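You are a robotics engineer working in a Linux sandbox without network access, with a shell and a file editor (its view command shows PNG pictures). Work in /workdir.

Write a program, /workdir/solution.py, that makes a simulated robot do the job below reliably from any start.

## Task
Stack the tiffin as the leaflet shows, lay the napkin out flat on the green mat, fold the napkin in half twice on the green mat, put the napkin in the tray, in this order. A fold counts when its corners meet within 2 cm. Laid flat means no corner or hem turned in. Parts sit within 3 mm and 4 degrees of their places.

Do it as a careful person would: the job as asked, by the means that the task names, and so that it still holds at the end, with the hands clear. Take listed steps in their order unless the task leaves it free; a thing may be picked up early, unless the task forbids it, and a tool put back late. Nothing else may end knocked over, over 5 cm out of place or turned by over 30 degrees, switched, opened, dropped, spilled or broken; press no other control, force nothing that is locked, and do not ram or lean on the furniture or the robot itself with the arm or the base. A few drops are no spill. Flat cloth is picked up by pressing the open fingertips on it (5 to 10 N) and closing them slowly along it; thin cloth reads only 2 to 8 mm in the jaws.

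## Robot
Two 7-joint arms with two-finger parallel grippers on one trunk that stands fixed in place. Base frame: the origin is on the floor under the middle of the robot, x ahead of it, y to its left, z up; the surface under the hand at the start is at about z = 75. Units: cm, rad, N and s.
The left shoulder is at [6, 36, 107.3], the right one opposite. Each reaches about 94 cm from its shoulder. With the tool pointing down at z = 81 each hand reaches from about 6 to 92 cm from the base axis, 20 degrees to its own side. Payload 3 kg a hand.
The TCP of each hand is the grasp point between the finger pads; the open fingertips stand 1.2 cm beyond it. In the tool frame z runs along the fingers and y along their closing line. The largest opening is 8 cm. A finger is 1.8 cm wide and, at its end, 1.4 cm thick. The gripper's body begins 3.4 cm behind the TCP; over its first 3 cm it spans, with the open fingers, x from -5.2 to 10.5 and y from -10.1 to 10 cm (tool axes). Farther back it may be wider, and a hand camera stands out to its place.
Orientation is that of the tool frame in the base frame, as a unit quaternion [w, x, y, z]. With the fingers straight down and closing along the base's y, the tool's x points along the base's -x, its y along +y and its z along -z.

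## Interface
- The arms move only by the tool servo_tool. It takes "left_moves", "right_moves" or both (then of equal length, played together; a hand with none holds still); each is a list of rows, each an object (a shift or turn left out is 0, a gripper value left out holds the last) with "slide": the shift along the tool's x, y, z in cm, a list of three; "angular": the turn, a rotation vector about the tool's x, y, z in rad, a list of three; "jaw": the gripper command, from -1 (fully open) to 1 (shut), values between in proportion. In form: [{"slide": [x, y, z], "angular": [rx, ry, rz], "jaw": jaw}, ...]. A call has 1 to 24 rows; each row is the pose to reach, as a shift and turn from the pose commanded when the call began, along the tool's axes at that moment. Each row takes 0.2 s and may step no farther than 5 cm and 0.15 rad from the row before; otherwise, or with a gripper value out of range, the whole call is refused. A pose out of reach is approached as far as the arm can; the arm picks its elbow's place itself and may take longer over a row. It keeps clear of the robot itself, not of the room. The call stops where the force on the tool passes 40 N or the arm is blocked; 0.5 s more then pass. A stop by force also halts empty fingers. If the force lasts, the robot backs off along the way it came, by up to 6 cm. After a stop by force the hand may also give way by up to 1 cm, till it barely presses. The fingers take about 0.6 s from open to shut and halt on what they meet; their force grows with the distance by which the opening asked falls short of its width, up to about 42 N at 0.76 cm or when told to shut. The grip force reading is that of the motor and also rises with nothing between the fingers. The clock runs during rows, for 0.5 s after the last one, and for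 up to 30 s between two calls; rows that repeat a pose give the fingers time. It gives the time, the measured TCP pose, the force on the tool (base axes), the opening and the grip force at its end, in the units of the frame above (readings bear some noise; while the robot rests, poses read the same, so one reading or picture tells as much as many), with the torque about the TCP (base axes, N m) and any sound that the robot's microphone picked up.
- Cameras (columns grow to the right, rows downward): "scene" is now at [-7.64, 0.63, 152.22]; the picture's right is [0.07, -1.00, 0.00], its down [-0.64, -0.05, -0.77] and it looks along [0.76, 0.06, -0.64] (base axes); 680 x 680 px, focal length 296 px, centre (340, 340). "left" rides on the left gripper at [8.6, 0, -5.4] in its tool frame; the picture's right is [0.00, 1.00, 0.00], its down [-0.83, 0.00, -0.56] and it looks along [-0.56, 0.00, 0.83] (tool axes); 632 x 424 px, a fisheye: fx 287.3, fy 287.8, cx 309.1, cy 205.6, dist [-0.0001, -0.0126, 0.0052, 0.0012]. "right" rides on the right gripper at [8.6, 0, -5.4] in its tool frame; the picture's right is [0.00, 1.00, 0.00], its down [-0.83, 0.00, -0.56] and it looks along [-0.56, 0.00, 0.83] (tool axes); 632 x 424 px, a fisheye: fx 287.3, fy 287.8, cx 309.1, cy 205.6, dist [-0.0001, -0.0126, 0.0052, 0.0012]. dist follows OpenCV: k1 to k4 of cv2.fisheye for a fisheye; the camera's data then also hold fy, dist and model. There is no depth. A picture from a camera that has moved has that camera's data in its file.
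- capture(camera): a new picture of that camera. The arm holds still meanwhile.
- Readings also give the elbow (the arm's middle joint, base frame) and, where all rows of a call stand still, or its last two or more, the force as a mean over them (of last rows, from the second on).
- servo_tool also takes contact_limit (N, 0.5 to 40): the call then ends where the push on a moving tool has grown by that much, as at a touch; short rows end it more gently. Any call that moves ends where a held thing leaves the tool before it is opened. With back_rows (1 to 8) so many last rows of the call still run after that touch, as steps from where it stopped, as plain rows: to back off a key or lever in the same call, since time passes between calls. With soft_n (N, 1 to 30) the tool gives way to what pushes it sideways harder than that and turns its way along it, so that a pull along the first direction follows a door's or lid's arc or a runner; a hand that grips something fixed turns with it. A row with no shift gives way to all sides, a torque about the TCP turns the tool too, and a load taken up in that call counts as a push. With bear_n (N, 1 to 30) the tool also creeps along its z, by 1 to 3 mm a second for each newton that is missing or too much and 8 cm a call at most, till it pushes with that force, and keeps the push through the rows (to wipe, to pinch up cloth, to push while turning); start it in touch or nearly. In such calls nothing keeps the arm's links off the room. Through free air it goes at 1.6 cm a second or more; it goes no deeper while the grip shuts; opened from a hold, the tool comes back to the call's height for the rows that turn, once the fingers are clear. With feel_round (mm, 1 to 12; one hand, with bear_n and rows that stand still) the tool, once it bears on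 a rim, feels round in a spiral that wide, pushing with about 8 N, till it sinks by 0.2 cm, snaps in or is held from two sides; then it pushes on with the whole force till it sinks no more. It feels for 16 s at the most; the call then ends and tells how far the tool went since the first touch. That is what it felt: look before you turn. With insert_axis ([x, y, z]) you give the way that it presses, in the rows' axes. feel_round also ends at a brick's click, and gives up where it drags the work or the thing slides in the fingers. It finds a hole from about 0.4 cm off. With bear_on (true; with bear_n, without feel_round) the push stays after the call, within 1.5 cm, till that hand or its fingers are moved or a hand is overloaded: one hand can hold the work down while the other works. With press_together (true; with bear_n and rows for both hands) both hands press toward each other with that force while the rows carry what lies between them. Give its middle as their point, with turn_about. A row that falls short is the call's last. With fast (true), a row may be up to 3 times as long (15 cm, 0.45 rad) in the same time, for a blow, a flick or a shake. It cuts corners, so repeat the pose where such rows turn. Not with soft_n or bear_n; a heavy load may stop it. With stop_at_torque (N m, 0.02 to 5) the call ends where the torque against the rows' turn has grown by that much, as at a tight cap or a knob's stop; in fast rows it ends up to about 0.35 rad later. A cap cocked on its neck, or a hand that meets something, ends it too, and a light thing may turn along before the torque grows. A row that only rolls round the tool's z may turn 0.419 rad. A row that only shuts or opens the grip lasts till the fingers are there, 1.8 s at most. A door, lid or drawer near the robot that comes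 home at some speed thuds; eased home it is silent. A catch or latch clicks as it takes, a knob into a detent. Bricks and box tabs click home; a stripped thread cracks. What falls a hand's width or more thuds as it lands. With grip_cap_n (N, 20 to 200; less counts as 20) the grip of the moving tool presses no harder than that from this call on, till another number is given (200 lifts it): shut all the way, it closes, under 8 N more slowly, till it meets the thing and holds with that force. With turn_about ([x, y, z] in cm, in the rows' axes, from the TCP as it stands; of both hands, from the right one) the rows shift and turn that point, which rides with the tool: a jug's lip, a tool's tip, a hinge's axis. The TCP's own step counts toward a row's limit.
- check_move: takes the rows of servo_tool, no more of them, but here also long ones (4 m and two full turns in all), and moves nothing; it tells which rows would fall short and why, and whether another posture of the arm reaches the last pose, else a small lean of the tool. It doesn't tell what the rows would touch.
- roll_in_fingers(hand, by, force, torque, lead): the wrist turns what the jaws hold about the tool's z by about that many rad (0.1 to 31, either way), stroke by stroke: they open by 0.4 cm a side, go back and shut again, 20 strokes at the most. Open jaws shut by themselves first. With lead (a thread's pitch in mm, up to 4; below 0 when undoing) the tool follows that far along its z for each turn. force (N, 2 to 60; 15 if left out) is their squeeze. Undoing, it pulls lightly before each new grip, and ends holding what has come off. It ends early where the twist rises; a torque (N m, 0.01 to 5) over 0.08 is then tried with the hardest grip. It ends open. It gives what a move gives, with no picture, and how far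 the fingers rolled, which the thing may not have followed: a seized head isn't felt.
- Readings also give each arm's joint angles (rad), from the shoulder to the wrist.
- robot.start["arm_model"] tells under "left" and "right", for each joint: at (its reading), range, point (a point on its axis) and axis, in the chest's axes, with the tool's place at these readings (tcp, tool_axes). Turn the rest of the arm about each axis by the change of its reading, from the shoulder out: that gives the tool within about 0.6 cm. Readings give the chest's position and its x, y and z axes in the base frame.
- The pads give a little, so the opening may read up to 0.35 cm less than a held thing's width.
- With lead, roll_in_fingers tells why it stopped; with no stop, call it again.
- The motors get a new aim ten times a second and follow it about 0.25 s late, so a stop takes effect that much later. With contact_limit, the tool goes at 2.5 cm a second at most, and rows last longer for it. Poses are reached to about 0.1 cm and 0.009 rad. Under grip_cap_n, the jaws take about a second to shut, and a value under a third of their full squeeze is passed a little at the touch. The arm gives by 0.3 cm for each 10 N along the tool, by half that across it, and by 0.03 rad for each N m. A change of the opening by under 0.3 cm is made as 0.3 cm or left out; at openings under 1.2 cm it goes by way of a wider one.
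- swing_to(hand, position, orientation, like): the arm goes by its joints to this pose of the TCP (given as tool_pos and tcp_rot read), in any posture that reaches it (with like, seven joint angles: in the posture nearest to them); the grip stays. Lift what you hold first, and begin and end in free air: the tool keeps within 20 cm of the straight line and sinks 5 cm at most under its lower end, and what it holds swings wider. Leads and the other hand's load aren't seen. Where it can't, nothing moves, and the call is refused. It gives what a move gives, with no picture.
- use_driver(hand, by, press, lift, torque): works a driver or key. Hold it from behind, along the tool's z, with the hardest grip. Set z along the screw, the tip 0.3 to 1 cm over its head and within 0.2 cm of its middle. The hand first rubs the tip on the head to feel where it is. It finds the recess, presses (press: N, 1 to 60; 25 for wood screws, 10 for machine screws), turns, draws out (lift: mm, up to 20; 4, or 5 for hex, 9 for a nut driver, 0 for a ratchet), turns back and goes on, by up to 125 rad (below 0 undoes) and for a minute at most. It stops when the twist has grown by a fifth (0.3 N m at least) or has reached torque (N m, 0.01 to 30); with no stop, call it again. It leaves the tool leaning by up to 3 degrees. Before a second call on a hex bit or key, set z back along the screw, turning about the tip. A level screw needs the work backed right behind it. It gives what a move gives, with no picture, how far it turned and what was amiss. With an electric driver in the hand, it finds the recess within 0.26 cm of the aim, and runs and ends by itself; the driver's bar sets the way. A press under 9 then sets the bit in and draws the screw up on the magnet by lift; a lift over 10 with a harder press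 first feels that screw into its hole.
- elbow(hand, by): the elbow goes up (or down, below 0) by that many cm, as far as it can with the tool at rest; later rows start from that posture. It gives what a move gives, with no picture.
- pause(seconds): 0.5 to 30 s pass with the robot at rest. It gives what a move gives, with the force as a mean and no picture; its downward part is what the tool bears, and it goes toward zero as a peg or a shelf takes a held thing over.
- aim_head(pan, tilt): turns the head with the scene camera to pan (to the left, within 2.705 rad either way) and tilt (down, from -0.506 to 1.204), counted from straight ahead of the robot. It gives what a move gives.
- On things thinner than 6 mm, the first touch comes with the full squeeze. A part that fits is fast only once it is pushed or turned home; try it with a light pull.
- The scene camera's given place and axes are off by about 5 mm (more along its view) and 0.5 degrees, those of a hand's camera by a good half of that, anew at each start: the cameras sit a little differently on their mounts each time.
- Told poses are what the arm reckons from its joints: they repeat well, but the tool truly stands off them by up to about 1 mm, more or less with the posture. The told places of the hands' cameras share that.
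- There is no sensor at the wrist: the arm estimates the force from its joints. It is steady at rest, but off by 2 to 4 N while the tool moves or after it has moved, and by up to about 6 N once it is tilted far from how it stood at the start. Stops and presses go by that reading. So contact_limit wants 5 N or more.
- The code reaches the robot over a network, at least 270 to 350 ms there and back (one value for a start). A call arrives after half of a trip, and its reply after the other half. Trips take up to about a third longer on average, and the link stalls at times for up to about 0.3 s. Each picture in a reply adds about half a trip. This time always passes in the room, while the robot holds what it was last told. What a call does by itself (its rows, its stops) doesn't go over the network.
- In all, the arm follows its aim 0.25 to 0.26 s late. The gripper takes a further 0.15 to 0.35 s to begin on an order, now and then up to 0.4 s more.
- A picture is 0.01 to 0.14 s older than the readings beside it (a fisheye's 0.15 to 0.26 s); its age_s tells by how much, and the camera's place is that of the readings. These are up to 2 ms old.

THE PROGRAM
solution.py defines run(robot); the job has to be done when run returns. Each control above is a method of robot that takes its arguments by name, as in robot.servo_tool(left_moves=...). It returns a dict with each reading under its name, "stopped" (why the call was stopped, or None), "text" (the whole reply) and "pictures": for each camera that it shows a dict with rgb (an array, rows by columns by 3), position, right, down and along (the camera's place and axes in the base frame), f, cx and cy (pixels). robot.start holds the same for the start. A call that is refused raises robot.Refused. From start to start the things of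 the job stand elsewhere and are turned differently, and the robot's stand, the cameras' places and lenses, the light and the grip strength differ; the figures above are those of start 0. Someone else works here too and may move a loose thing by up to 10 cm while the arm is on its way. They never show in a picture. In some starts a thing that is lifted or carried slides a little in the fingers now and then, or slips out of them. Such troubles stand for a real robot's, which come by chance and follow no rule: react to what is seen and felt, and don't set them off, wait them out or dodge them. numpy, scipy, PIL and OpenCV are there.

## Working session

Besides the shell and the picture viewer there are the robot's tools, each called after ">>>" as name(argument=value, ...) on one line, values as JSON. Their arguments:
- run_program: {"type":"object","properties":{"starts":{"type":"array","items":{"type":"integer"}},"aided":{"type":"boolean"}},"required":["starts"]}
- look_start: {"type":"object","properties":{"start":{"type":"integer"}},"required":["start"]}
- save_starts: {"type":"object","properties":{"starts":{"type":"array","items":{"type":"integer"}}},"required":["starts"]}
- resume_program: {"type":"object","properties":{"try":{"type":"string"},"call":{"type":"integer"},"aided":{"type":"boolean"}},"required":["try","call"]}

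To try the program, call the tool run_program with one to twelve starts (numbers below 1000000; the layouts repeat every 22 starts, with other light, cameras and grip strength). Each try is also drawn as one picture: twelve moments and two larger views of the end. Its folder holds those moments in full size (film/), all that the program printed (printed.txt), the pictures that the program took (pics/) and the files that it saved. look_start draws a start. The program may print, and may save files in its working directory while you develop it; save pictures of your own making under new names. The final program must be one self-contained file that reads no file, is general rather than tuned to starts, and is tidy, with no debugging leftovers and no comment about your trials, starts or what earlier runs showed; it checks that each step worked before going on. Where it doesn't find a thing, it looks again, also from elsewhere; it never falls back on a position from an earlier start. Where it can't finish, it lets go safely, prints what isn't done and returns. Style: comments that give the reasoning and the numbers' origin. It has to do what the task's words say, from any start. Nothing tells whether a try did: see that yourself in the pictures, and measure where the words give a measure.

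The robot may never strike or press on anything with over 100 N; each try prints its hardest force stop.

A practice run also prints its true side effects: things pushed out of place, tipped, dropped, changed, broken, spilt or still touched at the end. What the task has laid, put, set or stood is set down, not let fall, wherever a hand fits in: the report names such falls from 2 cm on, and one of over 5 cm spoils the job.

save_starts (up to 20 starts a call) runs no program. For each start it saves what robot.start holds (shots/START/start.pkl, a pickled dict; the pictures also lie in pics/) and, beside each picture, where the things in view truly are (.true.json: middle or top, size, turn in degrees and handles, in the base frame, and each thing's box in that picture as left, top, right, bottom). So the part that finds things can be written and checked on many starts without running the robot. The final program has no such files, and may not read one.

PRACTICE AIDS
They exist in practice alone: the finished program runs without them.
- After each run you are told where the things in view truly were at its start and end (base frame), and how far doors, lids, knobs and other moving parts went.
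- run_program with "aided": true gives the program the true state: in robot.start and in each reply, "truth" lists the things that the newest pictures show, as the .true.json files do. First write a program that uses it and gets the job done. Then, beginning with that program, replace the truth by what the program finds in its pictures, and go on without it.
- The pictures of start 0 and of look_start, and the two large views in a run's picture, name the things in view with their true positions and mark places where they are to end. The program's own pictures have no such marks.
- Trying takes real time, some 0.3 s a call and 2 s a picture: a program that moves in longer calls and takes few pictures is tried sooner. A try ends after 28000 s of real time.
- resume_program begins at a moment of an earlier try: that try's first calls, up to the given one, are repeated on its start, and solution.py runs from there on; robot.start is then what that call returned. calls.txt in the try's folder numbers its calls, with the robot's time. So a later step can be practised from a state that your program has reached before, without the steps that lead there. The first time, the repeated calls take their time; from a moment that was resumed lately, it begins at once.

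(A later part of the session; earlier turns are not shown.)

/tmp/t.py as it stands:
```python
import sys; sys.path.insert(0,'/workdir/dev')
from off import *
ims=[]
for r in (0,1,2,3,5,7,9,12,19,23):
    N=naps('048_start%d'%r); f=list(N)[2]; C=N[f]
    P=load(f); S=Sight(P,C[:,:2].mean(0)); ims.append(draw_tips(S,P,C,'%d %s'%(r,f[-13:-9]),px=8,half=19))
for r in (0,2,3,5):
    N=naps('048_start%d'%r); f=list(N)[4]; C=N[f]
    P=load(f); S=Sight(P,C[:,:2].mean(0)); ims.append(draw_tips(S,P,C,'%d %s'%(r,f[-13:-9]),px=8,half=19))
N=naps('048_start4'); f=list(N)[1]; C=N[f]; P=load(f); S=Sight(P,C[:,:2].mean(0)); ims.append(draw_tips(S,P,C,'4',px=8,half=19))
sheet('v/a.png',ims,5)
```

```bash
cd /workdir; cat src/h_napkin.py
```

```text
# ---------------------------------------------------------------- the napkin

PATIENCE = 5000.0   # seconds after which no new go at spreading the napkin is begun


class Napkin:
    """Lays the napkin flat, folds it twice and puts it in the tray. What goes wrong is begun anew."""

    STEPS = ('laying the napkin flat', 'the first fold', 'the second fold', 'laying the folded napkin in the tray')

    def __init__(self, cell):
        self.cell, self.arms, self.fingers = cell, cell.arms, Fingers(cell)
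        self.mat = cell.mat[:2]
        self.near_edge = self.mat[0] - cell.mat[3] / 2
        # The napkin's line on the mat, which leaves the hands room beside the tiffin.
        self.lane = self.mat[1] - 1.4
        self.place = None
        self.tray = None
        self.stripes = None             # where the stripes run, counted from the napkin's middle
        self.shift = 0.0                # how far to the left the first fold lays the upper half on the lower
        self.side = 1.0                 # the half that the second fold turns over: 1 is the left, -1 the right
        self.open_corner = self.mat     # where the napkin's corners were last meant to meet
        self.done = set()               # the steps of this round that have been seen to be within measure

    def finish(self):
        self.find_tray()
        while True:
            self.done.clear()
            strip = self.fold_across(self.spread())
            quarter = strip and self.fold_along(strip)
            if quarter and self.put_in_tray(quarter):
                return
            self.fingers.put_down()

    def passes(self, step, *faults):
        """Whether to go on after this step; each fault is a measure as a share of what is allowed.

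        The less time is left to begin anew, the rougher a result it goes on with; but that doesn't count as done.
        Another go at laying it flat takes about 120 s, one after a fold 500 and more.
        """
        if max(faults) < 1.0:
            self.done.add(self.STEPS[step])
        left = max(PATIENCE - self.arms.reply['time_s'], 0.0)
        return max(faults) < 1.0 + 1.5 * math.exp(-left / (500.0 if step else 120.0))

    # ------------------------------------------------------------ looking

    def nearer(self, xy):
        return 'left' if xy[1] > 5 else 'right'

    def find_tray(self, hands=HANDS):
        places = ([self.tray[0]] if self.tray else []) + [self.mat + (-9, y) for y in (-33, -45, -22, 33)]
        for place in places:
            hand = self.nearer(place) if len(hands) > 1 else hands[0]
            self.tray = find_tray(self.cell.look(hand, place, 32, back=6), place)
            if self.tray is not None:
                rim = box_points((-10.2, 10.2), (-10.2, 10.2), (TRAY_RIM, TRAY_RIM), (15, 15, 1))
                rim = rim[np.abs(rim[:, :2]).max(1) > 10]
                self.cell.obstacles['tray'] = turned(rim, self.tray[1]) + lifted(self.tray[0], 0.0)
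                return
        raise GiveUp('the tray is not to be seen')

    def look(self, z=CLOTH):
        """A sight of the whole napkin: where it was last, else anywhere on the table."""
        places = [self.place] * (self.place is not None) \
            + [self.mat + shift for shift in ((14, -34), (0, 0), (-22, 0), (-12, -36), (10, 34), (-22, 30))]
        for place in places:
            hand = self.nearer(place)
            for turn in (0.0, 0.7, -0.7):
                sight = Sight(self.cell.look(hand, place, 32, turn - 0.7 * azimuth(hand, place), 7), place, z)
                if not sight.found:
                    break
                if sight.whole and dist(sight.centre, place) < 9:
                    self.place = sight.centre
                    return sight
                place = sight.centre
        raise GiveUp('the napkin is not to be seen')

    # ------------------------------------------------------------ laying it flat

    def spread(self):
        """Works on the napkin till it lies flat on the mat, and gives its square."""
        turns, laid_again = 0, False
        while True:
            sight = self.look()
            size = bounding_box(sight.border)[2]
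            folded = sight.area > 0.8 * size.prod() and size.min() < 17.0
            wide = sight.area > 0.52 * NAPKIN ** 2 and not folded
            if wide:
                square = Square(sight)
                if turns and square.fit > 0.75 and square.gaps.max() < 7.0 and self.depth_on_mat(square.corners) > -1.5:
                    sight, square = self.smooth(sight, square)
                if self.depth_on_mat(square.corners) > -0.5 and self.passes(0, square.roughness):
                    return square
            if self.arms.reply['time_s'] > PATIENCE:
                raise GiveUp('the napkin does not come to lie flat')
            # A fold that five turns don't undo is caught in the grip each time.
            if wide and turns < 5 and self.turn_over(sight):
                turns, laid_again = turns + 1, False
            else:
                turns, laid_again = 0, (wide or folded) and not laid_again and self.lay_again(sight)
                if not laid_again:
                    self.open_up(sight, folded)
            self.fingers.put_down()

    def depth_on_mat(self, points):
        offsets = turned(lifted(np.atleast_2d(points) - self.mat, 0.0), -self.cell.mat[2])[:, :2]
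        return (self.cell.mat[3:] / 2 - np.abs(offsets)).min()

    def pin_inside(self, edge, out):
        """Where the inner pad goes for taking this edge: 4.5 inside it, unless the pads would then straddle the mat's edge.

        There the outer one would pass over the cloth, so the pinch moves on till it has 4 cm of the mat.
        """
        pins = [edge - out * span for span in (4.5, 5.5, 6.5, 3.5, 7.5, 8.5)]
        return next((pin for pin in pins if self.depth_on_mat(edge) > -0.4 or not -1.4 < self.depth_on_mat(pin) < 3.9), pins[0])

    def take_corner(self, sight, folded):
        """Takes the best corner in reach: by its looks, by how far it sticks out and how near it is. Gives the hand, or None.

        Of a folded napkin it pinches only the top layer, by its open corner.
        """
        def order(tip):
            if folded:
                return dist(tip.place, self.open_corner)
            if sight.area > 0.3 * NAPKIN ** 2:      # half open, it is mostly a triangle, whose square corner is double
                return -dist(tip.place, sight.centre)
            return 0.02 * tip.place[0] - tip.likeness - 0.04 * dist(tip.place, sight.centre)

        grips = [(tip.place - tip.out * 8.5, CLOTH + 0.4, tip.out, 0.0) if folded else
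                 (self.pin_inside(tip.place, tip.out), CLOTH, tip.out, -1.0) for tip in sorted(sight.tips(), key=order)]
        # Where no corner leaves the hand room, as in the tray, the middle has to do.
        grips += [(sight.centre - way * 2.7, CLOTH + 0.4, way, 0.0) for way in map(heading, np.arange(4) * PI / 4)]
        for hand, (pin, z, way, drift) in itertools.product(('right', 'left'), grips):
            plan = self.fingers.stance([hand], way, lambda stance: [by_pad(stance, pin, z, way, w) for w in (5.4, 0.0)], 5.4)
            if plan:
                return hand if self.fingers.gather({hand: by_pad(plan[1], pin, z, way, 5.4)}, 5.4, {hand: way * drift}) else None
        raise GiveUp('the napkin is out of reach')

    def trail(self):
        """Hangs the napkin from the right hand and trails it out from the mat towards that arm's shoulder."""
        arms, y = self.arms, max(self.mat[1] - 14.0, -16.5)     # farther right the left hand doesn't reach its tail
        end = np.array([max(self.near_edge - 13.0, 6.0 + math.sqrt(max(46.0 ** 2 - (y + 36.0) ** 2, 0.0))), y])
        yaw, way = 0.6, heading(0.6)
        self.place = end + way * 17.0
        here, start = arms.at['right'], within_reach('right', end + way * 34.0, TABLE + 37.0, yaw)
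        return arms.go('right', within_reach('right', here[:2], TABLE + 20.0, here[3]),
                       within_reach('right', here[:2] + 0.2 * (start[:2] - here[:2]), start[2], here[3]),
                       start, start, start, step=3.5) \
            and arms.go('right', within_reach('right', end + way * 31.0, TABLE + 27.0, yaw),
                        pose(end + way * 15.0, TABLE + 12.0, yaw), pose(end, TABLE + 3.8, yaw), step=2.5) \
            and arms.holds('right')

    def look_past(self, hand):
        """A sight of the napkin while the other hand holds it."""
        view = self.place + ((0, 8) if hand == 'left' else (-2, -13))
        return Sight(self.cell.look(hand, view, 31, -0.5 * azimuth(hand, self.place), 7), self.place)

    def take_second(self, hand, choose, top_layer):
        """Takes the first of the corners `choose(sight)` that there is room at, while the other hand holds on.

        A pad that sweeps in from outside takes all the layers, one that starts on the cloth only the top one.
        """
        for _ in range(2):
            sight = self.look_past(hand)
            grips = (self.second_grip(hand, sight, tip, top_layer) for tip in choose(sight))
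            grip = next(filter(None, grips), None)
            if grip is None or not self.arms.holds(OTHER[hand]):
                return False
            if self.fingers.gather(*grip):
                return True
            over = shifted(self.arms.at[hand], z=max(self.arms.at[hand][2], TABLE + 6.5))
            self.arms.jaws([hand], 4.5, 4.5)
            self.arms.go(hand, over, shifted(over, grip[-1]), step=3.0)
        return False

    def second_grip(self, hand, sight, tip, top_layer):
        """What Fingers.gather needs for taking this corner across the line from the other hand, or None."""
        holder = self.arms.at[OTHER[hand]]
        line = unit(tip.place - holder[:2])
        if dist(tip.place, holder[:2]) < 18.5 or not 0.2 < bearing(line * SIDE[hand]) < 2.0:
            return None
        out = across(line) * np.sign(across(line) @ (tip.place - sight.centre))
        edge, back = (edge_in_lane(sight.border, tip.place - line * 2.4, way, 0.5) for way in (out, -out))
        span = np.clip(dist(edge, back) - 1.2, 3.0, 5.4 if top_layer else 4.5)
        opening = span + (-0.4 if top_layer else 0.9)
        upright = paired(hand, edge - out * span, CLOTH, out, opening)
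        away = by_pad(pose((0, 0), 0, upright[3], line * -0.25), edge - out * span, CLOTH, out, opening)
        for p, room in ((upright, 4.5), (away, 3.0)):
            if hands_gap(p, holder) > room and reaches(hand, p) and self.cell.clearance(p, opening) > 0.3:
                # Straight from above, the right hand would meet the left forearm.
                return {hand: p}, opening, {hand: out if top_layer else -out}, line * 7.0 * (hand == 'right')
        return None

    def open_up(self, sight, folded):
        """Opens a crumpled napkin.

        Trailed by one corner it shows a second, mostly the opposite one. Stretched between these it
        lies down as a triangle, whose apex is a neighbour of both.
        """
        arms = self.arms

        def tails(sight):
            # The next corner along a hem is about 24 from the fingers.
            return sorted(sight.tips(), key=lambda tip: 0.05 * abs(dist(tip.place, arms.at['right'][:2]) - 24.0) - tip.likeness)

        def apexes(sight):
            # Of two the left one is the better: no layer lies across its hem, to hang over it afterwards.
            tips = [tip for tip in sight.tips() if tip.out[0] < -0.6 and dist(tip.place, arms.at['left'][:2]) < 27.5]
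            return sorted(tips, key=lambda tip: -tip.place @ heading(2.6)) if sight.area < 0.57 * NAPKIN ** 2 else []

        # With the apex much farther left than this, the right wrist would meet the left forearm.
        ends = self.take_corner(sight, folded) == 'right' and self.trail() and self.take_second('left', tails, False) \
            and self.lay_by_two(np.array([self.mat[0] + 5.5, min(self.mat[1] - 3.5, 14.0)]), NAPKIN - 4.5)
        if not ends:
            return
        self.release({'right': ends['right']}, 3.0)
        # The left hand holds on, turned and leaning so as to leave room at the apex.
        arms.go('left', shifted(arms.at['left'], AHEAD * 3.0, MAT + 3.0),
                pose(ends['left'] + AHEAD * 3.5, MAT + 3.0, 1.1, heading(1.1) * -0.12), step=1.5)
        if self.take_second('right', apexes, True):
            self.release(self.lay_by_two(self.mat + (7.0, -3.5), NAPKIN - 4.5), 4.3)

    def lay_by_two(self, middle, hang, most=30.0):
        """Stretches what the hands hold and lays it towards the leaflet, till they stand either side of `middle`.

        The way slants a little to the left, and the cloth keeps that as a shear. The second fold needs one,
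        and to this side it leaves the napkin the shorter way into the tray. Gives {hand: place}.
        """
        way = heading(0.04)
        left = np.array([middle[0], self.mat[1] + 10.0])        # the left hand's body then just passes the tiffin
        span = min(self.fingers.hang_up(left - way * (hang + 5.0), hang + 3.0, most), 26.0)
        left[1] = min(left[1], middle[1] + span / 2)
        self.place = left - (9.0, 11.5)
        return self.lay_pair({'left': left, 'right': left - LEFT * span}, hang, way, 5.0)

    def lay_pair(self, ends, hang, way, run_up):
        def pose_at(hand, back, height, pitch):
            p = paired(hand, ends[hand] - way * back, MAT + height, way, 0.0, 0.33 * pitch)
            return aloft(hand, p[:2], p[2], p[3]) if height > 18 or height > 8 and stretch(hand, p) > 70 else p

        return ends if self.fingers.lay(lambda *point: {hand: pose_at(hand, *point) for hand in ends}, hang, run_up) else {}

    def release(self, ends, run, way=AHEAD):
        if ends:
            self.fingers.sweep(lambda ahead, height, opening: {
                hand: paired(hand, end + way * ahead, MAT + height, way, opening, 0.35) for hand, end in ends.items()}, run, 3.5)

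    def fit_together(self, poses, opening):
        return hands_gap(*poses.values()) > 3.0 and all(
            self.cell.clearance(p, opening) > 0.3 and stretch(hand, p) < 70.5 for hand, p in poses.items())

    def hem_grips(self, sight, way, pin, opening):
        """({hand: pose} for taking the hem that faces `way` at both ends, the hands' distances from its corners), or None.

        `pin(edge, out)` gives the inner pad's place.
        """
        left, right = (sight.border[np.argmax(sight.border @ (way + LEFT * SIDE[hand]))] for hand in HANDS)
        line = unit(left - right)
        out = across(line) * -way[0]
        # The left hand may need more room beside the tiffin, and on a short hem both need more between them.
        for insets in ((2.2, 2.2), (3.4, 2.2), (2.2, 1.2), (1.2, 1.2), (4.6, 2.2), (3.4, 1.2), (5.4, 1.2)):
            poses = {hand: paired(hand, pin(edge_in_lane(sight.border, spot, out), out), CLOTH, out, opening)
                     for hand, spot in zip(HANDS, (left - line * insets[0], right + line * insets[1]))}
            if self.fit_together(poses, opening):
                return poses, insets
        return None

    def lay_again(self, sight):
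        """Lifts the top layer by its far hem and lays it anew. False if the hands don't fit.

        That opens a napkin that is folded once, and frees a side that has got tucked under.
        """
        grips = self.hem_grips(sight, AHEAD, lambda edge, out: edge - out * 6.5, 5.0)
        if grips and self.fingers.gather(grips[0], 5.0, {hand: np.zeros(2) for hand in HANDS}):
            self.release(self.lay_by_two(self.mat + (6.0, -3.0), NAPKIN - 6.0, NAPKIN + 0.2 - sum(grips[1])), 4.3)
        return grips is not None

    def turn_over(self, sight):
        """Takes the near hem at both ends, lets the napkin hang and lays it on the mat, other side up.

        So the hem that was held ends folded back on top, where a stroke turns it out; laid with the same
        side up, it would be tucked under. False if the hands don't fit.
        """
        span, fingers, grips = 4.5, self.fingers, self.hem_grips(sight, -AHEAD, self.pin_inside, 5.4)
        if grips is None:
            return False
        poses, insets = grips
        if fingers.gather(poses, span + 0.9, {hand: across(heading(p[3])) * -1 for hand, p in poses.items()}):
            middle = np.array([self.near_edge + 0.3 + NAPKIN - span, self.lane + (insets[1] - insets[0]) / 2])
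            ends = self.lay_by_two(middle, NAPKIN - span, NAPKIN + 0.2 - sum(insets))
            self.release(ends, 4.8)
            if ends:
                fingers.open_on(lambda opening: {hand: paired(hand, end + AHEAD * (span - 10.0), CLOTH, AHEAD, opening, SKIM)
                                                 for hand, end in ends.items()}, 0.0, 8.0)
        return True

    def smooth(self, sight, square):
        """Strokes turned-in corners and hems out, each as long as that helps. Those turned under it can't get at."""
        tried = []
        for _ in range(4):
            done = []
            for k in np.argsort(-square.gaps)[:np.sum(square.gaps >= 1.0)]:
                foot, gap = square.feet[k], square.gaps[k]
                fresh = all(dist(foot, other) > 7.0 or gap < before - 0.8 for other, before in tried)
                if fresh and len(done) < 5 and all(dist(foot, other) > 7.0 for other, _ in done) and self.stroke_out(square, k):
                    done.append((foot, gap))
            if not done:
                break
            tried += done
            sight = self.look()
            square = Square(sight)
            if square.roughness < 1.0:
                break
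        return sight, square

    def stroke_out(self, square, k):
        """Strokes towards the k-th point of the hems, as squarely as there is room for."""
        foot, gap, corner = square.feet[k], square.gaps[k], (k + 2) // 14 % 4
        at_corner = (k + 2) % 14 < 5 and square.gaps[14 * corner] > 0.7 * gap or k % 14 == 0
        if at_corner:
            foot, gap = square.feet[14 * corner], square.gaps[14 * corner]
        if at_corner and corner > 1 and gap < 2.4:
            # What is left at a corner that was held is mostly a ridge, which is pressed and drawn out along the hem.
            way = unit(square.corners[corner] - square.corners[3 - corner])
            edge = edge_in_lane(square.border, square.on_side(2, abs(corner - 2 - 1.3 / NAPKIN)), way, 0.6)
            return self.fingers.stroke(edge - way * 6.7, way, 4.0, 5.2 + gap)
        out = unit((square.corners[corner] if at_corner else square.on_side(k // 14, 0.5)) - square.centre)
        # A flap reaches as far inside the fold as the hem is missing outside it.
        return any(self.fingers.stroke(foot - out * gap - way * np.clip(8.0 - 2 * gap, 2.4, 7.0), way, 0.0, 8.0, SKIM)
                   for way in (heading(bearing(out) + aside) for aside in (0.0, 0.35, -0.35, 0.7, -0.7)))

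    # ------------------------------------------------------------ folding

    def fold_across(self, flat):
        """Pinches the middle line up at both its ends, 2.3 inside the hems, and lays the hanging halves down together.

        It lays them towards the robot: so the far corners, which have been held and are bent, come on top.
        """
        opening, spots = 3.6, {'left': flat.on_side(3, 0.5), 'right': flat.on_side(1, 0.5)}
        line = unit(spots['left'] - spots['right'])
        poses = {hand: paired(hand, spot - line * SIDE[hand] * 2.3 + across(line) * opening / 2, CLOTH, -across(line), opening)
                 for hand, spot in spots.items()}
        span = dist(poses['left'][:2], poses['right'][:2])
        if not self.fingers.gather(poses, opening, {hand: np.zeros(2) for hand in HANDS}):
            return None
        x = self.mat[0] - 0.7
        ends = {hand: np.array([x, self.lane + SIDE[hand] * span / 2]) for hand in HANDS}
        self.place, self.stripes = np.array([x + 5.0, self.lane]), flat.stripes
        if not self.lay_pair(ends, NAPKIN / 2 - 2.6, -AHEAD, 3.3):
            return None
        self.release(ends, 1.0, -AHEAD)
        for y in (-6.8, 6.8):
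            self.fingers.dab(np.array([x - 1.5, self.lane + y]), LEFT, 5.4, CLOTH + 0.1, AHEAD * -0.8)
        strip = Strip(self.look(CLOTH + 0.3), self.stripes)
        # Hanging, the cloth keeps part of its shear. These weights fit measured folds within 0.5.
        self.shift = 0.5 * flat.shear + 0.7 * strip.overhang
        # An even strip measures 26.7 by 13; a shift of its halves makes it that much longer.
        if not self.passes(1, (strip.lengths[1::2].max() - 13.0) / 1.3, np.abs(strip.lengths[::2] - 26.7).max() / 1.4,
                           strip.gaps.max() / 1.5, strip.excess / 1.1, (1 - strip.fit) / 0.1):
            return None
        for tip, out in zip(strip.tips, (AHEAD - LEFT, AHEAD + LEFT)):
            self.iron(tip, unit(out), CLOTH + 0.1)
        return strip

    def fold_along(self, strip):
        """Turns half of the strip over like a page, and strokes out the end that was held.

        Round this fold the inner layer has nearly 2 less to go, so it turns the end where that layer lies back.
        In doubt that is the right one, which leaves the napkin the shorter way into the tray.
        """
        fingers, arms = self.fingers, self.arms
        # Folded from the left, it has to be drawn round in an arc, which only the right wrist can follow.
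        in_reach = reaches('right', pose(strip.on_side(0, 0.5) + (2.0, -1.0), MAT + TIP, -PI / 4))
        self.side = side = 1.0 if self.shift < -0.3 and in_reach else -1.0
        # With under 4.5 of the upper layer between the pads, that tends to jam there, and the lower one slips out.
        span = 5.0 + 0.5 * np.clip(-side * self.shift, -0.6, 1.6)
        run = span + 0.3

        def lane(inset):
            return (strip.on_side(3, inset / strip.lengths[3]), strip.on_side(1, 1 - inset / strip.lengths[1]))[::int(side)]

        def poses(stance):
            return [by_pad(stance, source, CLOTH, -way, span + 0.9, -0.035), by_pad(stance, target + way * run, MAT + 1.8, way, 4.5, 0.35)]

        for inset in (5.8, 5.0, 4.2):       # the hand may need more room beside the tiffin or the tray
            start, end = lane(inset)
            way = unit(end - start)
            source, target = start + way * span, end - way * (span + 0.9)
            hand, stance = fingers.stance(HANDS, way, poses, span + 0.9) or (None, None)
            if hand:
                break
        if hand is None or not fingers.gather({hand: poses(stance)[0]}, span + 0.9, {hand: way}):
            return None
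        path = [by_pad(stance, source + (target - source) * share, MAT + height, way, 0.0, 0.33 * pitch)
                for share, height, pitch in ((0.03, 2, 0), (0.25, 7, 0.2), (0.65, 7, 0.8), (0.92, 3.5, 1), (1, 2, 1))]
        if not (arms.go(hand, *path, step=1.5) and arms.holds(hand)):
            return None
        fingers.sweep(lambda ahead, height, opening: {
            hand: by_pad(stance, target + way * ahead, MAT + 0.4 + height, way, opening, 0.35)}, run)
        self.place, self.open_corner = end - way * 7.0, strip.tips[int(side < 0)]
        for inset in (2.3, 10.0):
            fingers.stroke(lane(inset)[1] - way * 8.3, way, 0.0, 8.0, SKIM, CLOTH + 0.4)
        self.iron(self.open_corner, unit(AHEAD + way), CLOTH + 0.4)
        fingers.dab(end - way * 11.7, across(way), 7.0, CLOTH + 0.4, way * 0.3)
        quarter, spread = self.true_up([self.open_corner, self.open_corner - (0.3, 1.2 * self.shift)], 1.1, CLOTH)
        # The corners' places are known to about 0.2, and an even quarter measures 13 each way.
        return quarter if self.passes(2, spread / 1.8, np.abs(quarter.lengths - 13.05).max() / 1.3, quarter.gaps.max() / 1.2,
                                      quarter.excess / 1.0, (1 - quarter.fit) / 0.15) else None

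    def iron(self, corner, out, z):
        """Skims out over a corner, in case it curls up."""
        self.fingers.stroke(corner - out * 9.0, out, 0.0, 8.0, SKIM, z)

    def true_up(self, hidden, enough, z, turn=0.0):
        """Looks at the folded napkin, and slides its top layer if its corners are a little more than `enough` apart.

        `hidden` are the places of the corners that lie underneath. Gives the quarter and how far its corners are apart.
        """
        for last in (False, True):
            quarter = Quarter(self.look(z + 0.7), self.stripes, self.side, turn)
            spread = spatial.distance.pdist([*hidden, quarter.tip, quarter.open_corner]).max()
            miss = np.mean([*hidden, quarter.open_corner], 0) - quarter.tip
            if last or spread < enough or not 0.6 < np.linalg.norm(miss) < 3.0:
                return quarter, spread
            # A longer slide would take the inner layers along.
            self.fingers.drag(quarter.tip + unit(quarter.centre - quarter.tip) * 3.3,
                              unit(miss) * min(np.linalg.norm(miss), 1.5), z + 0.5)

    # ------------------------------------------------------------ into the tray

    def tow_paths(self, start, out):
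        """Ways of drawing a corner that points along `out` into the tray, best first: [(spot, z, turn so far), ...] each.

        Drawn cloth follows like a trailer with its axle 10 behind the fingers. So that point goes along a gentle
        curve and, for crossing the rim squarely, a straight end; the fingers run ahead of it on the tangent.
        They end 7.1 past the tray's middle, which brings the tail off the rim; at a height of 4.8 the corner clears that.
        """
        first, shares, plans = start - out * 10.0, np.linspace(0, 1, 15), []
        # Turned by up to 0.3 against the tray's walls, the napkin still has 1.5 to spare on each side.
        for quarters, aside, *paces in itertools.product(range(4), (0.0, 0.3, -0.3), *[(20, 30, 42, 56)] * 2):
            way = heading(self.tray[1] + PI / 4 + quarters * PI / 2 + aside)
            last = self.tray[0] - way * 9.8
            curve = interpolate.CubicHermiteSpline([0, 1], [first, last], [out * paces[0], way * paces[1]])
            axles = np.r_[curve(shares), last + np.outer((2.3, 4.6, 6.9), way)]
            bearings = np.unwrap([bearing(v) for v in (*curve(shares, 1), way, way, way)])
            bend = (np.abs(np.diff(bearings)) / np.linalg.norm(np.diff(axles, axis=0), axis=1)).max()
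            spots = axles + [heading(angle) * 10.0 for angle in bearings]
            path = [(spot, TABLE + min(1.0 + 0.7 * dist(spot, start), 4.8, 1.5 + 0.6 * dist(spot, spots[-1])), angle - bearings[0])
                    for spot, angle in zip(spots[1:], bearings[1:])]
            plans.append((bend + 0.05 * abs(aside) + 0.01 * np.abs(np.diff(bearings)).sum(), path))
        return [path for _, path in sorted(plans, key=lambda plan: plan[0])]

    def tow(self, quarter):
        """Draws the napkin over the rim and into the tray. Gives how far that has turned it, or None.

        Lifted right off, or drawn by any corner but the one where both folds meet, its layers would slide apart.
        The pads stand on the mat either side of that corner, as only so they catch the lowest layer too.
        """
        arms, opening, out = self.arms, 8.0, unit(quarter.folded_corner - quarter.centre)
        way = across(out)
        for depth in (2.1, 1.8, 1.5):
            sides = [edge_in_lane(quarter.border, quarter.folded_corner - out * depth, way * sign, 1.0) for sign in (1, -1)]
            if dist(*sides) < opening - 1.8:
                break
        start = np.mean(sides, 0)

        def grip(stance):
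            return [by_pad(stance, start - way * opening / 2, MAT, way, opening)]

        def poses(hand, stance):
            return [by_pad(leaning(hand, stance[3] + turned_by, lambda stance: [by_pad(stance, spot, z, way)]), spot, z, way)
                    for spot, z, turned_by in path]

        for path in self.tow_paths(start, out)[:15]:
            hand, stance = self.fingers.stance(HANDS, way, grip, opening, lambda hand, stance: all(
                reaches(hand, p) and self.cell.clearance(p, 0.0) > 0.3 for p in poses(hand, stance))) or (None, None)
            if hand:
                break
        if not (hand and self.fingers.gather({hand: grip(stance)[0]}, opening, {hand: np.zeros(2)})
                and arms.go(hand, *poses(hand, stance), step=1.0) and arms.holds(hand)):
            return None
        arms.jaws([hand], 1.5, 3.0, 4.5, 4.5, 4.5)
        arms.rise([hand], TABLE + 6.5, step=1.5)
        (end, _, turn), self.place = path[-1], self.tray[0]
        self.open_corner = end - heading(bearing(out) + turn) * 14.7
        # The pinch leaves a ridge, which the pads press down and spread.
        ridge = by_pad(poses(hand, stance)[-1], end - heading(bearing(out) + turn) * 1.0, TRAY_FLOOR + 0.6, way)
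        self.fingers.open_on(lambda width: {hand: ridge}, 0.0, 4.5)
        return turn

    def put_in_tray(self, quarter):
        self.find_tray()
        turn = self.tow(quarter)
        if turn is None:
            return False
        self.find_tray()
        laid, spread = self.true_up([], 1.55, TRAY_FLOOR + 0.1, turn)
        reach = np.abs(turned(lifted(laid.border - self.tray[0], 0.0), -self.tray[1])[:, :2]).max()
        # What is left of the ridge bends the stripes and the sides, so these measures are wider than on the mat.
        return self.passes(3, (reach - 9.0) / 1.2, spread / 1.7, (laid.lengths.max() - 13.0) / 1.6,
                           (13.0 - laid.lengths.min()) / 2.8, laid.gaps.max() / 1.6, (1 - laid.fit) / 0.35)
```

```bash
cd /workdir; ls runs | tail -14; for s in 182 212 192; do echo == $s; awk '/^> /{on=($2=="fold_along")} on' runs/077_start$s/log.txt | grep -v tpic | sed -e 's/ sides.*max/ max/' -e 's/  */ /g' | cut -c1-200 | head -20; done
```

```text
076_start199
076_start217
077_start182
077_start184
077_start185
077_start188
077_start190
077_start192
077_start199
077_start204
077_start207
077_start210
077_start212
077_start214
== 182
> fold_along t419
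 pic23 l t432 76.0,25.1,0.3 76.5,23.9,0.5 75.9,-3.1,0.7 75.5,-2.4,0.1 open 0.5 top 1.1 max 28.2
> fold_along t698
 . gather True (0.55 5.44)
 @ preiron
 pic29 l t759 75.8,25.4,0.6 75.8,24.5,0.1 74.8,23.3,1.4 75.2,23.8,1.2 open 0.27 top 1.6 max 2.5
 @ ironed
 pic30 l t778 75.8,25.4,0.5 75.8,24.5,0.1 74.8,23.3,1.2 75.2,23.8,1.3 open 0.28 top 1.7 max 2.4
hidden [76.17 25.25 75.87 24.44] shift 0.68
 pic31 l t797 75.9,25.3,0.5 75.8,24.5,0.1 74.6,23.5,1.2 75.2,23.8,1.3 open 0.27 top 1.3 max 2.3
quarter [62.06 24.22 64.07 10.1 76.6 11.5 75.51 24.86] [14.26 12.6 13.41 13.47] [0.54 0.22 0.03 0.16] 0.33 S 0.94 side -1.0 [-0.85 -1.47]
drag [0.95 1.16]
slide left [72.46 20.93 77.05 1.57 0. 0. ] [0.95 1.16]
 slid True [73.41 22.1 81.05 1.57 0. -0. ] t814
 pic32 l t820 76.0,25.3,0.4 75.8,24.5,0.1 75.6,24.3,1.3 75.6,24.2,1.3 open 0.27 top 1.6 max 1.5
quarter [62.81 24.28 64.17 10.94 76.67 11.69 75.57 24.88] [13.41 12.52 13.24 12.77] [0.06 0.23 0.22 0.08] 0.39 S 0.99 side -1.0 [-0.08 -0.77]
spread 1.33
PASS 2 [0.74 0.41 0.19 0.39 0.05] t820
== 212
> fold_along t435
 pic23 r t448 75.4,-13.0,1.2 75.1,-12.4,0.9 75.8,15.2,0.3 76.0,14.1,1.2 open 0.5 top 1.2 max 28.2
== 192
> fold_along t599
 pic26 l t613 75.7,25.0,0.6 75.9,24.2,1.4 76.0,-2.9,0.8 76.1,-2.4,0.1 open 0.49 top 1.5 max 27.9
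Giving up: dev time.
Not done, or not within measure: laying the napkin flat; the first fold; the second fold; laying the folded napkin in the tray.
END 617.8
```

```bash
cd /workdir; cat dev/xa.py; cat dev/mockbase.py; cat /tmp/mk/t.py
```

```text
# ======== dev only: logging wrappers round the final program
np.set_printoptions(suppress=True, linewidth=200)
import os, re, traceback
m_ = re.search(r'start(\d+)', os.getcwd()); START = int(m_[1]) if m_ else 0
def _r(x):
    if isinstance(x, (np.ndarray, np.floating, float)): return np.round(x, 2)
    if isinstance(x, dict): return {k: _r(v) for k, v in x.items()}
    if isinstance(x, (tuple, list)): return '(' + ' '.join(str(_r(v)) for v in x) + ')'
    return x
def log(*a):
    with open('log.txt', 'a') as f:
        f.write(' '.join(str(_r(x)) for x in a).replace('array', '') + '\n')
def truth(r, name, key='centre'):
    for t in r.get('truth', []) or []:
        if t['name'] == name and key in t:
            return t
def safe(f):
    def g(*a, **k):
        try: return f(*a, **k)
        except Exception: log('   logfail', traceback.format_exc()[-200:].replace('\n', ' '))
    return g
NPIC = [0]; NOW = [0.0]; CLOTH_ON = [False]
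@safe
def log_pic(r, hand):
    t = truth(r, 'napkin')
    if not CLOTH_ON[0]:
        log('  tpic%d' % NPIC[0], hand[0], 't%d' % NOW[0], [(t['name'], np.round(t.get('centre', t.get('top')), 2)) for t in r.get('truth', []) or [] if ('tin' in t['name'] or 'lid' in t['name'] or 'carrier' in t['name']) and ('centre' in t or 'top' in t)])
    elif t:
        c = np.array(t['own_corners'])
        log('  pic%d' % NPIC[0], hand[0], 't%d' % NOW[0], ' '.join('%.1f,%.1f,%.1f' % (p[0], p[1], p[2] - 75.2) for p in c), 'open', t['lies_open'], 'top %.1f' % (t['top_z'] - 75.2), 'sides', np.round(np.linalg.norm(c - np.roll(c, -1, 0), axis=1), 1), 'max %.1f' % np.linalg.norm(c[:, None] - c, axis=-1).max())
def picture(self, hand):
    r = self.arms.robot.capture(camera=hand); NPIC[0] += 1
    log_pic(r, hand)
    return Picture(r['pictures'][hand], self.arms.at[hand], self.arms.width(hand), self.mounts[hand])
Cell.picture = picture
def peek(self, tag):
    log('   @', tag)
    self.cell.picture(min(HANDS, key=lambda h: self.arms.at[h][2] + 0.1 * abs(self.arms.at[h][1])))
STATE = {'flip': {h: False for h in HANDS}, 'things': {}}
@safe
def log_reply(self, r):
    NOW[0] = r['time_s']
    extra = [l for l in r['text'].split('\n') if not l.startswith(('left_', 'right_', 'time_s', 'chest', 'head', 'taken', 'left joints', 'right joints', 'truth', 'stops so far'))]
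    if extra and r.get('stopped') is not None and 'changed by as much' not in r['stopped'] or (extra and not r.get('stopped') and hasattr(self, 'reply')):
        log('   !!', r.get('time_s'), str(extra)[:300], r['left_tool_pos'], r['right_tool_pos'])
    for h in HANDS:
        q = r[h + '_joint angles']; flip = abs(q[0]) > 1.5 and abs(q[2]) > 1.5 or q[5] < 0
        if flip != STATE['flip'][h]: log('   FLIP', h, flip, r['time_s'], r[h + '_tool_pos'], q)
        STATE['flip'][h] = flip
    for t in r.get('truth', []) or []:
        name = t['name']
        if 'centre' in t and (name in ('tiffin leaflet', 'tray') or CLOTH_ON[0] and name != 'napkin'):
            if name in STATE['things'] and dist(t['centre'], STATE['things'][name][0]) > 0.15: log('   MOVED', name, STATE['things'][name], t['centre'], r['time_s'])
            STATE['things'][name] = t['centre'], r['time_s']
_note = Arms.note
def note(self, r):
    log_reply(self, r)
    return _note(self, r)
Arms.note = note
_call = Arms.call
def call(self, control, goals, **arguments):
    def logged(**k):
        try: return control(**k)
        except self.robot.Refused as e:
            log('   REFUSED', NOW[0], str(e)[:200]); raise
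    if 'like' in arguments: log('   SWING', arguments['hand'], self.reply[arguments['hand'] + '_joint angles'])
    return _call(self, logged, goals, **arguments)
Arms.call = call
def wrap(cls, name, before=None, after=None):
    f = getattr(cls, name)
    def g(self, *a, **k):
        if before: safe(before)(self, *a)
        r = f(self, *a, **k)
        if after: safe(after)(self, r, *a)
        return r
    setattr(cls, name, g)
for n_ in ('open_up', 'turn_over', 'lay_again', 'fold_across', 'fold_along', 'put_in_tray'):
    wrap(Napkin, n_, lambda self, *a, n=n_: log('>', n, 't%d' % NOW[0]), lambda self, r, *a, n=n_: r is False and log('   <', n, r))
for n_ in ('gather', 'lay', 'hang_up', 'stroke'):
    wrap(Fingers, n_, None, lambda self, r, *a, n=n_: (n != 'stroke' or not r) and log('   .', n, r, [round(self.arms.width(h), 2) for h in HANDS]))
wrap(Fingers, 'drag', lambda self, spot, shift, *a: log('drag', shift))
wrap(Square, '__init__', None, lambda s, r, sight: log('square', sight.area, s.fit, s.excess, s.gaps.reshape(4, -1).max(1), s.gaps[::14], s.gaps.sum(), 'rough', s.roughness, 'shear', s.shear))
wrap(Strip, '__init__', None, lambda s, r, *a: log('strip', s.corners.ravel(), s.lengths, s.gaps, s.excess, 'S', s.fit, s.overhang, s.tips.ravel()))
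wrap(Quarter, '__init__', None, lambda s, r, sight, stripes, side, *a: log('quarter', s.corners.ravel(), s.lengths, s.gaps, s.excess, 'S', s.fit, 'side', side, s.tip - s.open_corner))
wrap(Napkin, 'true_up', lambda self, hidden, *a: log('hidden', np.ravel(hidden), 'shift', self.shift), lambda self, r, *a: log('spread', r[1]))
wrap(Napkin, 'stroke_out', None, lambda self, r, sq, k: log('   stroke', k, sq.gaps[k], r))
wrap(Napkin, 'iron', lambda self, c, out, z: z > CLOTH + 0.2 and peek(self, 'preiron'), lambda self, r, *a: peek(self, 'ironed'))
TOWING = [False]
wrap(Napkin, 'tow', lambda self, *a: TOWING.__setitem__(0, True), lambda self, r, *a: (TOWING.__setitem__(0, False), log('   tow turn', r, 'tray', self.tray)))
wrap(Fingers, 'gather', None, lambda self, r, *a: TOWING[0] and peek(self, 'taken'))
wrap(Fingers, 'open_on', lambda self, *a: TOWING[0] and peek(self, 'released'))
wrap(Tiffin, 'put_on', None, lambda self, r, name: log('> put_on', name, r, 't%d' % NOW[0], self.axis))
wrap(Tiffin, 'look_round', None, lambda self, r, hand: log('> look_round', hand, r, self.axis, self.bail, self.count, self.places))
wrap(Tiffin, 'set_in', None, lambda self, r, put, *a: log('   set_in', r, 'high', self.arms.at[self.hand][2] - put[2]))
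wrap(Tiffin, 'press_home', None, lambda self, r: (log('> press_home', r, 't%d' % NOW[0]), self.cell.picture(self.hand)))
wrap(Napkin, 'finish', lambda self: (CLOTH_ON.__setitem__(0, True), log('mat', self.cell.mat, 'mounts', [list(np.round(self.cell.mounts[h], 4)) for h in HANDS].__repr__().replace('np.float64', ''))))
_passes = Napkin.passes
def passes(self, step, *faults):
    r = _passes(self, step, *faults)
    if step or r: log('PASS' if max(faults) < 1 else 'LENIENT' if r else 'REJECT', step, np.array(faults), 't%d' % NOW[0])
    if step == 2: return r or max(faults) < 1.6
    if step == 3: return r and NOW[0] > 560
    return r
Napkin.passes = passes
_stack = Tiffin.stack
def stack(self):
    try: _stack(self) if START in (0, 184, 199) else self.look_round('left')
    except Exception:
        log('TIFFIN FAILED', traceback.format_exc()[-700:])
        Fingers(self.cell).put_down()
        if self.axis is None: self.axis, self.bail = self.cell.mat[:2] + (-8.5, 24.5), 0.0
        self.count = 4; self.note_obstacles()
Tiffin.stack = stack
_put_on = Tiffin.put_on
def put_on(self, name):
    if NOW[0] > 480: raise GiveUp('tiffin time')
    return _put_on(self, name)
Tiffin.put_on = put_on
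_finish = Napkin.finish
def finish(self):
    for _ in range(4):
        try: return _finish(self)
        except GiveUp as e:
            if 'dev time' in str(e): raise
            log('GIVEUP', e)
        except Exception: log('CRASH', traceback.format_exc()[-1200:])
        self.fingers.put_down()
Napkin.finish = finish
def limit(name, t):
    f = getattr(Napkin, name)
    def g(self, *a, **k):
        if NOW[0] > t: raise GiveUp('dev time')
        return f(self, *a, **k)
    setattr(Napkin, name, g)
for n_, t_ in (('open_up', 560), ('lay_again', 600), ('turn_over', 700), ('fold_across', 790)): limit(n_, t_)
wrap(Fingers, 'slide', lambda self, hand, p, shift: log('slide', hand, p, shift), lambda self, r, hand, *a: log('   slid', r, self.arms.at[hand], 't%d' % NOW[0]))
wrap(Tiffin, 'draw_lid_nearer', None, lambda self, r: log('> draw_lid', self.places))
_run = run
def run(robot):
    try: _run(robot)
    except Exception: log('CRASH', traceback.format_exc()[-1200:])
    log('END', NOW[0])
print = log
"""dry run of the napkin code: ideal arms, painted pictures"""
exec(open('/workdir/dev/off.py').read())
SHAKE = True; START = 0
class Mock:
    def __init__(s, y0):
        s.y0 = y0; s.P = {h: np.array([58., 30 * SIDE[h], 105]) for h in HANDS}; s.R = {h: np.diag([-1., 1, -1]) for h in HANDS}; s.w = {h: 8. for h in HANDS}
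        s.t = 0; s.start = s.reply(); s.poly = np.array([(83,-24),(87.7,-24),(89,-30),(91.6,-40.3),(82,-44.5),(75,-34),(83,-29)]) + (0, y0 - 2.5); s.cell = None; s.square = (np.zeros(2), 0.3); s.worst = {}
    def reply(s, stopped=None):
        r = {'stopped': stopped, 'text': '', 'time_s': s.t}
        for h in HANDS:
            q = Rotation.from_matrix(s.R[h]).as_quat(); r[h + '_tool_pos'] = s.P[h].copy(); r[h + '_tcp_rot'] = [q[3], *q[:3]]; r[h + '_gripper_width'] = s.w[h]; r[h + '_wrist_force'] = 0; r[h + '_joint angles'] = [0, 0, 0, 2, 0, 1, 0]
        return r
    def servo_tool(s, contact_limit=None, bear_n=None, fast=False, **m):
        stop = None; paths = {}
        for h in HANDS:
            rows = m.get(h + '_moves')
            if not rows: continue
            assert 1 <= len(rows) <= 24
            P0, R0 = s.P[h], s.R[h]; s.t += 0.2 * len(rows) / len(m) + 0.8 / len(m)
            for r in rows:
                P = P0 + R0 @ r['slide']; R = R0 @ Rotation.from_rotvec(r['angular']).as_matrix()
                assert dist(P, s.P[h]) <= (15 if fast else 5) and np.linalg.norm(Rotation.from_matrix(s.R[h].T @ R).as_rotvec()) <= 0.15, (h, P, s.P[h])
                s.P[h], s.R[h] = P, R
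                if 'jaw' in r: s.w[h] = max(4 * (1 - r['jaw']), 0.2)
                q = Rotation.from_matrix(R).as_quat(); p = pose_from(P, [q[3], *q[:3]], s.cell.arms.at[h][3])
                if s.cell.obstacles:
                    for k, v, bad in (('stretch', stretch(h, p), lambda v: v > 71), ('clear', -s.cell.clearance(p, s.w[h]), lambda v: v > -0.3), ('wrist', SIDE[h] * (p[3] - azimuth(h, p)), lambda v: v > 2.1)):
                        key = (s.stage, h, k)
                        if bad(v) and v > s.worst.get(key, (-99,))[0]: s.worst[key] = (round(v, 2), p.round(2))
                if contact_limit and P[2] < 76.5: stop = 'touch'; break
                if contact_limit and P[2] > 90 and dist(s.P['left'], s.P['right']) > 23: stop = 'touch'; break
                paths.setdefault(h, []).append((p, s.w[h]))
        n = max([len(v) for v in paths.values()] + [0])
        for i in range(n):
            pp = {h: paths[h][min(i, len(paths[h]) - 1)] if h in paths else (pose_from(s.P[h], s.reply()[h + '_tcp_rot'], 0), 0) for h in HANDS}
            if dist(pp['left'][0][:3], pp['right'][0][:3]) < 40:
                mi, ha = hand_boxes(pp['left'][1]); pts = np.concatenate([a + b * box_points(*[(-1, 1)] * 3, (5, 5, 5)) for a, b in zip(mi, ha)]); pts = pp['left'][0][:3] + pts @ tool_axes(pp['left'][0]).T
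                mi, ha = hand_boxes(pp['right'][1]); g = np.linalg.norm(np.maximum(np.abs(((pts - pp['right'][0][:3]) @ tool_axes(pp['right'][0]))[:, None] - mi) - ha, 0), axis=-1).min()
                key = (s.stage, 'hands')
                if g < 3.5 and -g > s.worst.get(key, (-99,))[0]: s.worst[key] = (round(-g, 2), pp['left'][0].round(2), pp['right'][0].round(2))
        return s.reply(stop)
    def capture(s, camera):
        c, n = math.cos(CAMERA_TILT), math.sin(CAMERA_TILT); C = s.R[camera] @ np.array([[0, 1, 0], [-c, 0, -n], [-n, 0, c]]).T
        d = dict(position=s.P[camera] + s.R[camera] @ CAMERA, right=C[:, 0], down=C[:, 1], along=C[:, 2], f=287.3, fy=287.8, cx=309.1, cy=205.6, dist=np.zeros(4), rgb=np.full((424, 632, 3), 150, np.uint8))
        p = Picture(d, s.cell.arms.at[camera], 8, np.zeros(6))
        def paint(poly, z, col):
            pts = np.concatenate([np.linspace(a, b, 30) for a, b in zip(poly, np.roll(poly, -1, 0))]); cv2.fillPoly(d['rgb'], [(p.project(lifted(pts, z)) * 16).astype(np.int32)], col, shift=4)
        paint(turned(lifted(rect(-10.5, 10.5, -10.5, 10.5), 0), -0.3)[:, :2] + (57, s.y0 - 33), TRAY_RIM, (160, 120, 80)); keep = d['rgb'].copy(); paint(s.poly, 75.4, (170, 60, 55)); mask = (d['rgb'] != keep).any(-1)
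        o, a = s.square
        for k in range(-3, 13):
            for r in (rect(1 + 2.92 * k, 1.9 + 2.92 * k, -9, 36), rect(-9, 36, 1 + 2.92 * k, 1.9 + 2.92 * k)): paint(turned(lifted(r, 0), a)[:, :2] + o, 75.4, (190, 150, 140))
        d['rgb'][~mask] = keep[~mask]
        return {'pictures': {camera: d}}
rect = lambda a, b, c, d: np.array([(a, c), (b, c), (b, d), (a, d)], float)

import builtins; _print = builtins.print
def sq(x, y, a, far=27.2, near=0): return turned(lifted(rect(near, far, 0, 27.2), 0), a)[:, :2] + (x, y), (np.array([x, y]), a)
def setup(y0):
    m = Mock(y0); cell = m.cell = Cell(m); cell.mat = np.array([66.55, y0, 0, 32.4, 34.8]); m.stage = 'start'
    leaflet = box_points((0, 0), (-23, 23), (0, 27), count=(1, 24, 14)); leaflet[:, 0] = 16.6 + 0.6 * leaflet[:, 2]; cell.obstacles['leaflet'] = leaflet + (66.55, y0, 75)
    t = Tiffin(cell); t.axis = cell.mat[:2] + (-8.5, 24.5); t.bail = 0.0; t.count = 4; t.note_obstacles()
    n = Napkin(cell); n.place = cell.mat[:2].copy()
    return m, cell, n
exec(open('/workdir/dev/mockbase.py').read())
Mock.Refused = KeyError
exec(open("/workdir/dev/xa.py").read().replace("NOW[0] > t:", "False:"))
for sh in (-1.7, 0.7):
    m, cell, n = setup(2.5); CLOTH_ON[0] = True
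    _fa, _fl, _tow = Napkin.fold_across, Napkin.fold_along, Napkin.tow
    m.poly, m.square = sq(51.2, n.lane - 13.7, 0, 27.2)
    n.find_tray(); Q = n.spread(); Q.shear = sh
    m.poly = rect(63.2, 76.5, n.lane - 13.6, n.lane + 13.6); m.square = (np.array([49.4, n.lane - 13.7]), 0); st = n.fold_across(Q)
    m.poly = rect(63.2, 76.5, n.lane - 13.6, n.lane - 0.5) if sh < 0 else rect(63.2, 76.5, n.lane + 0.5, n.lane + 13.6); q = n.fold_along(st)
    q = q or Quarter(n.look(), n.stripes, n.side)
    _ft = n.find_tray; k = [0]
    def ft():
        k[0] += 1
        if k[0] == 2: m.poly = turned(lifted(rect(-6.5, 6.5, -6.5, 6.5), 0), -0.1)[:, :2] + n.tray[0]
        _ft()
    n.find_tray = ft
    _print(n.put_in_tray(q)); n.fingers.put_down()
    s = n.look(); _print(n.take_corner(s, True)); n.fingers.put_down()
    s = n.look(); s.tips = lambda: []; _print(n.take_corner(s, True)); n.fingers.put_down()
    PATIENCE = m.t + 300
    m.poly = rect(63.2, 76.5, n.lane - 13.6, n.lane + 13.6)
    try: n.spread()
    except GiveUp as e: _print('giveup', e)
    PATIENCE = 1400
    t = Tiffin(cell); t.hand = 'left'; t.axis = cell.mat[:2] + (-8.5, 24.5); _print(t.press_home())
    for k, v in m.worst.items(): _print('   ', k, v)
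```

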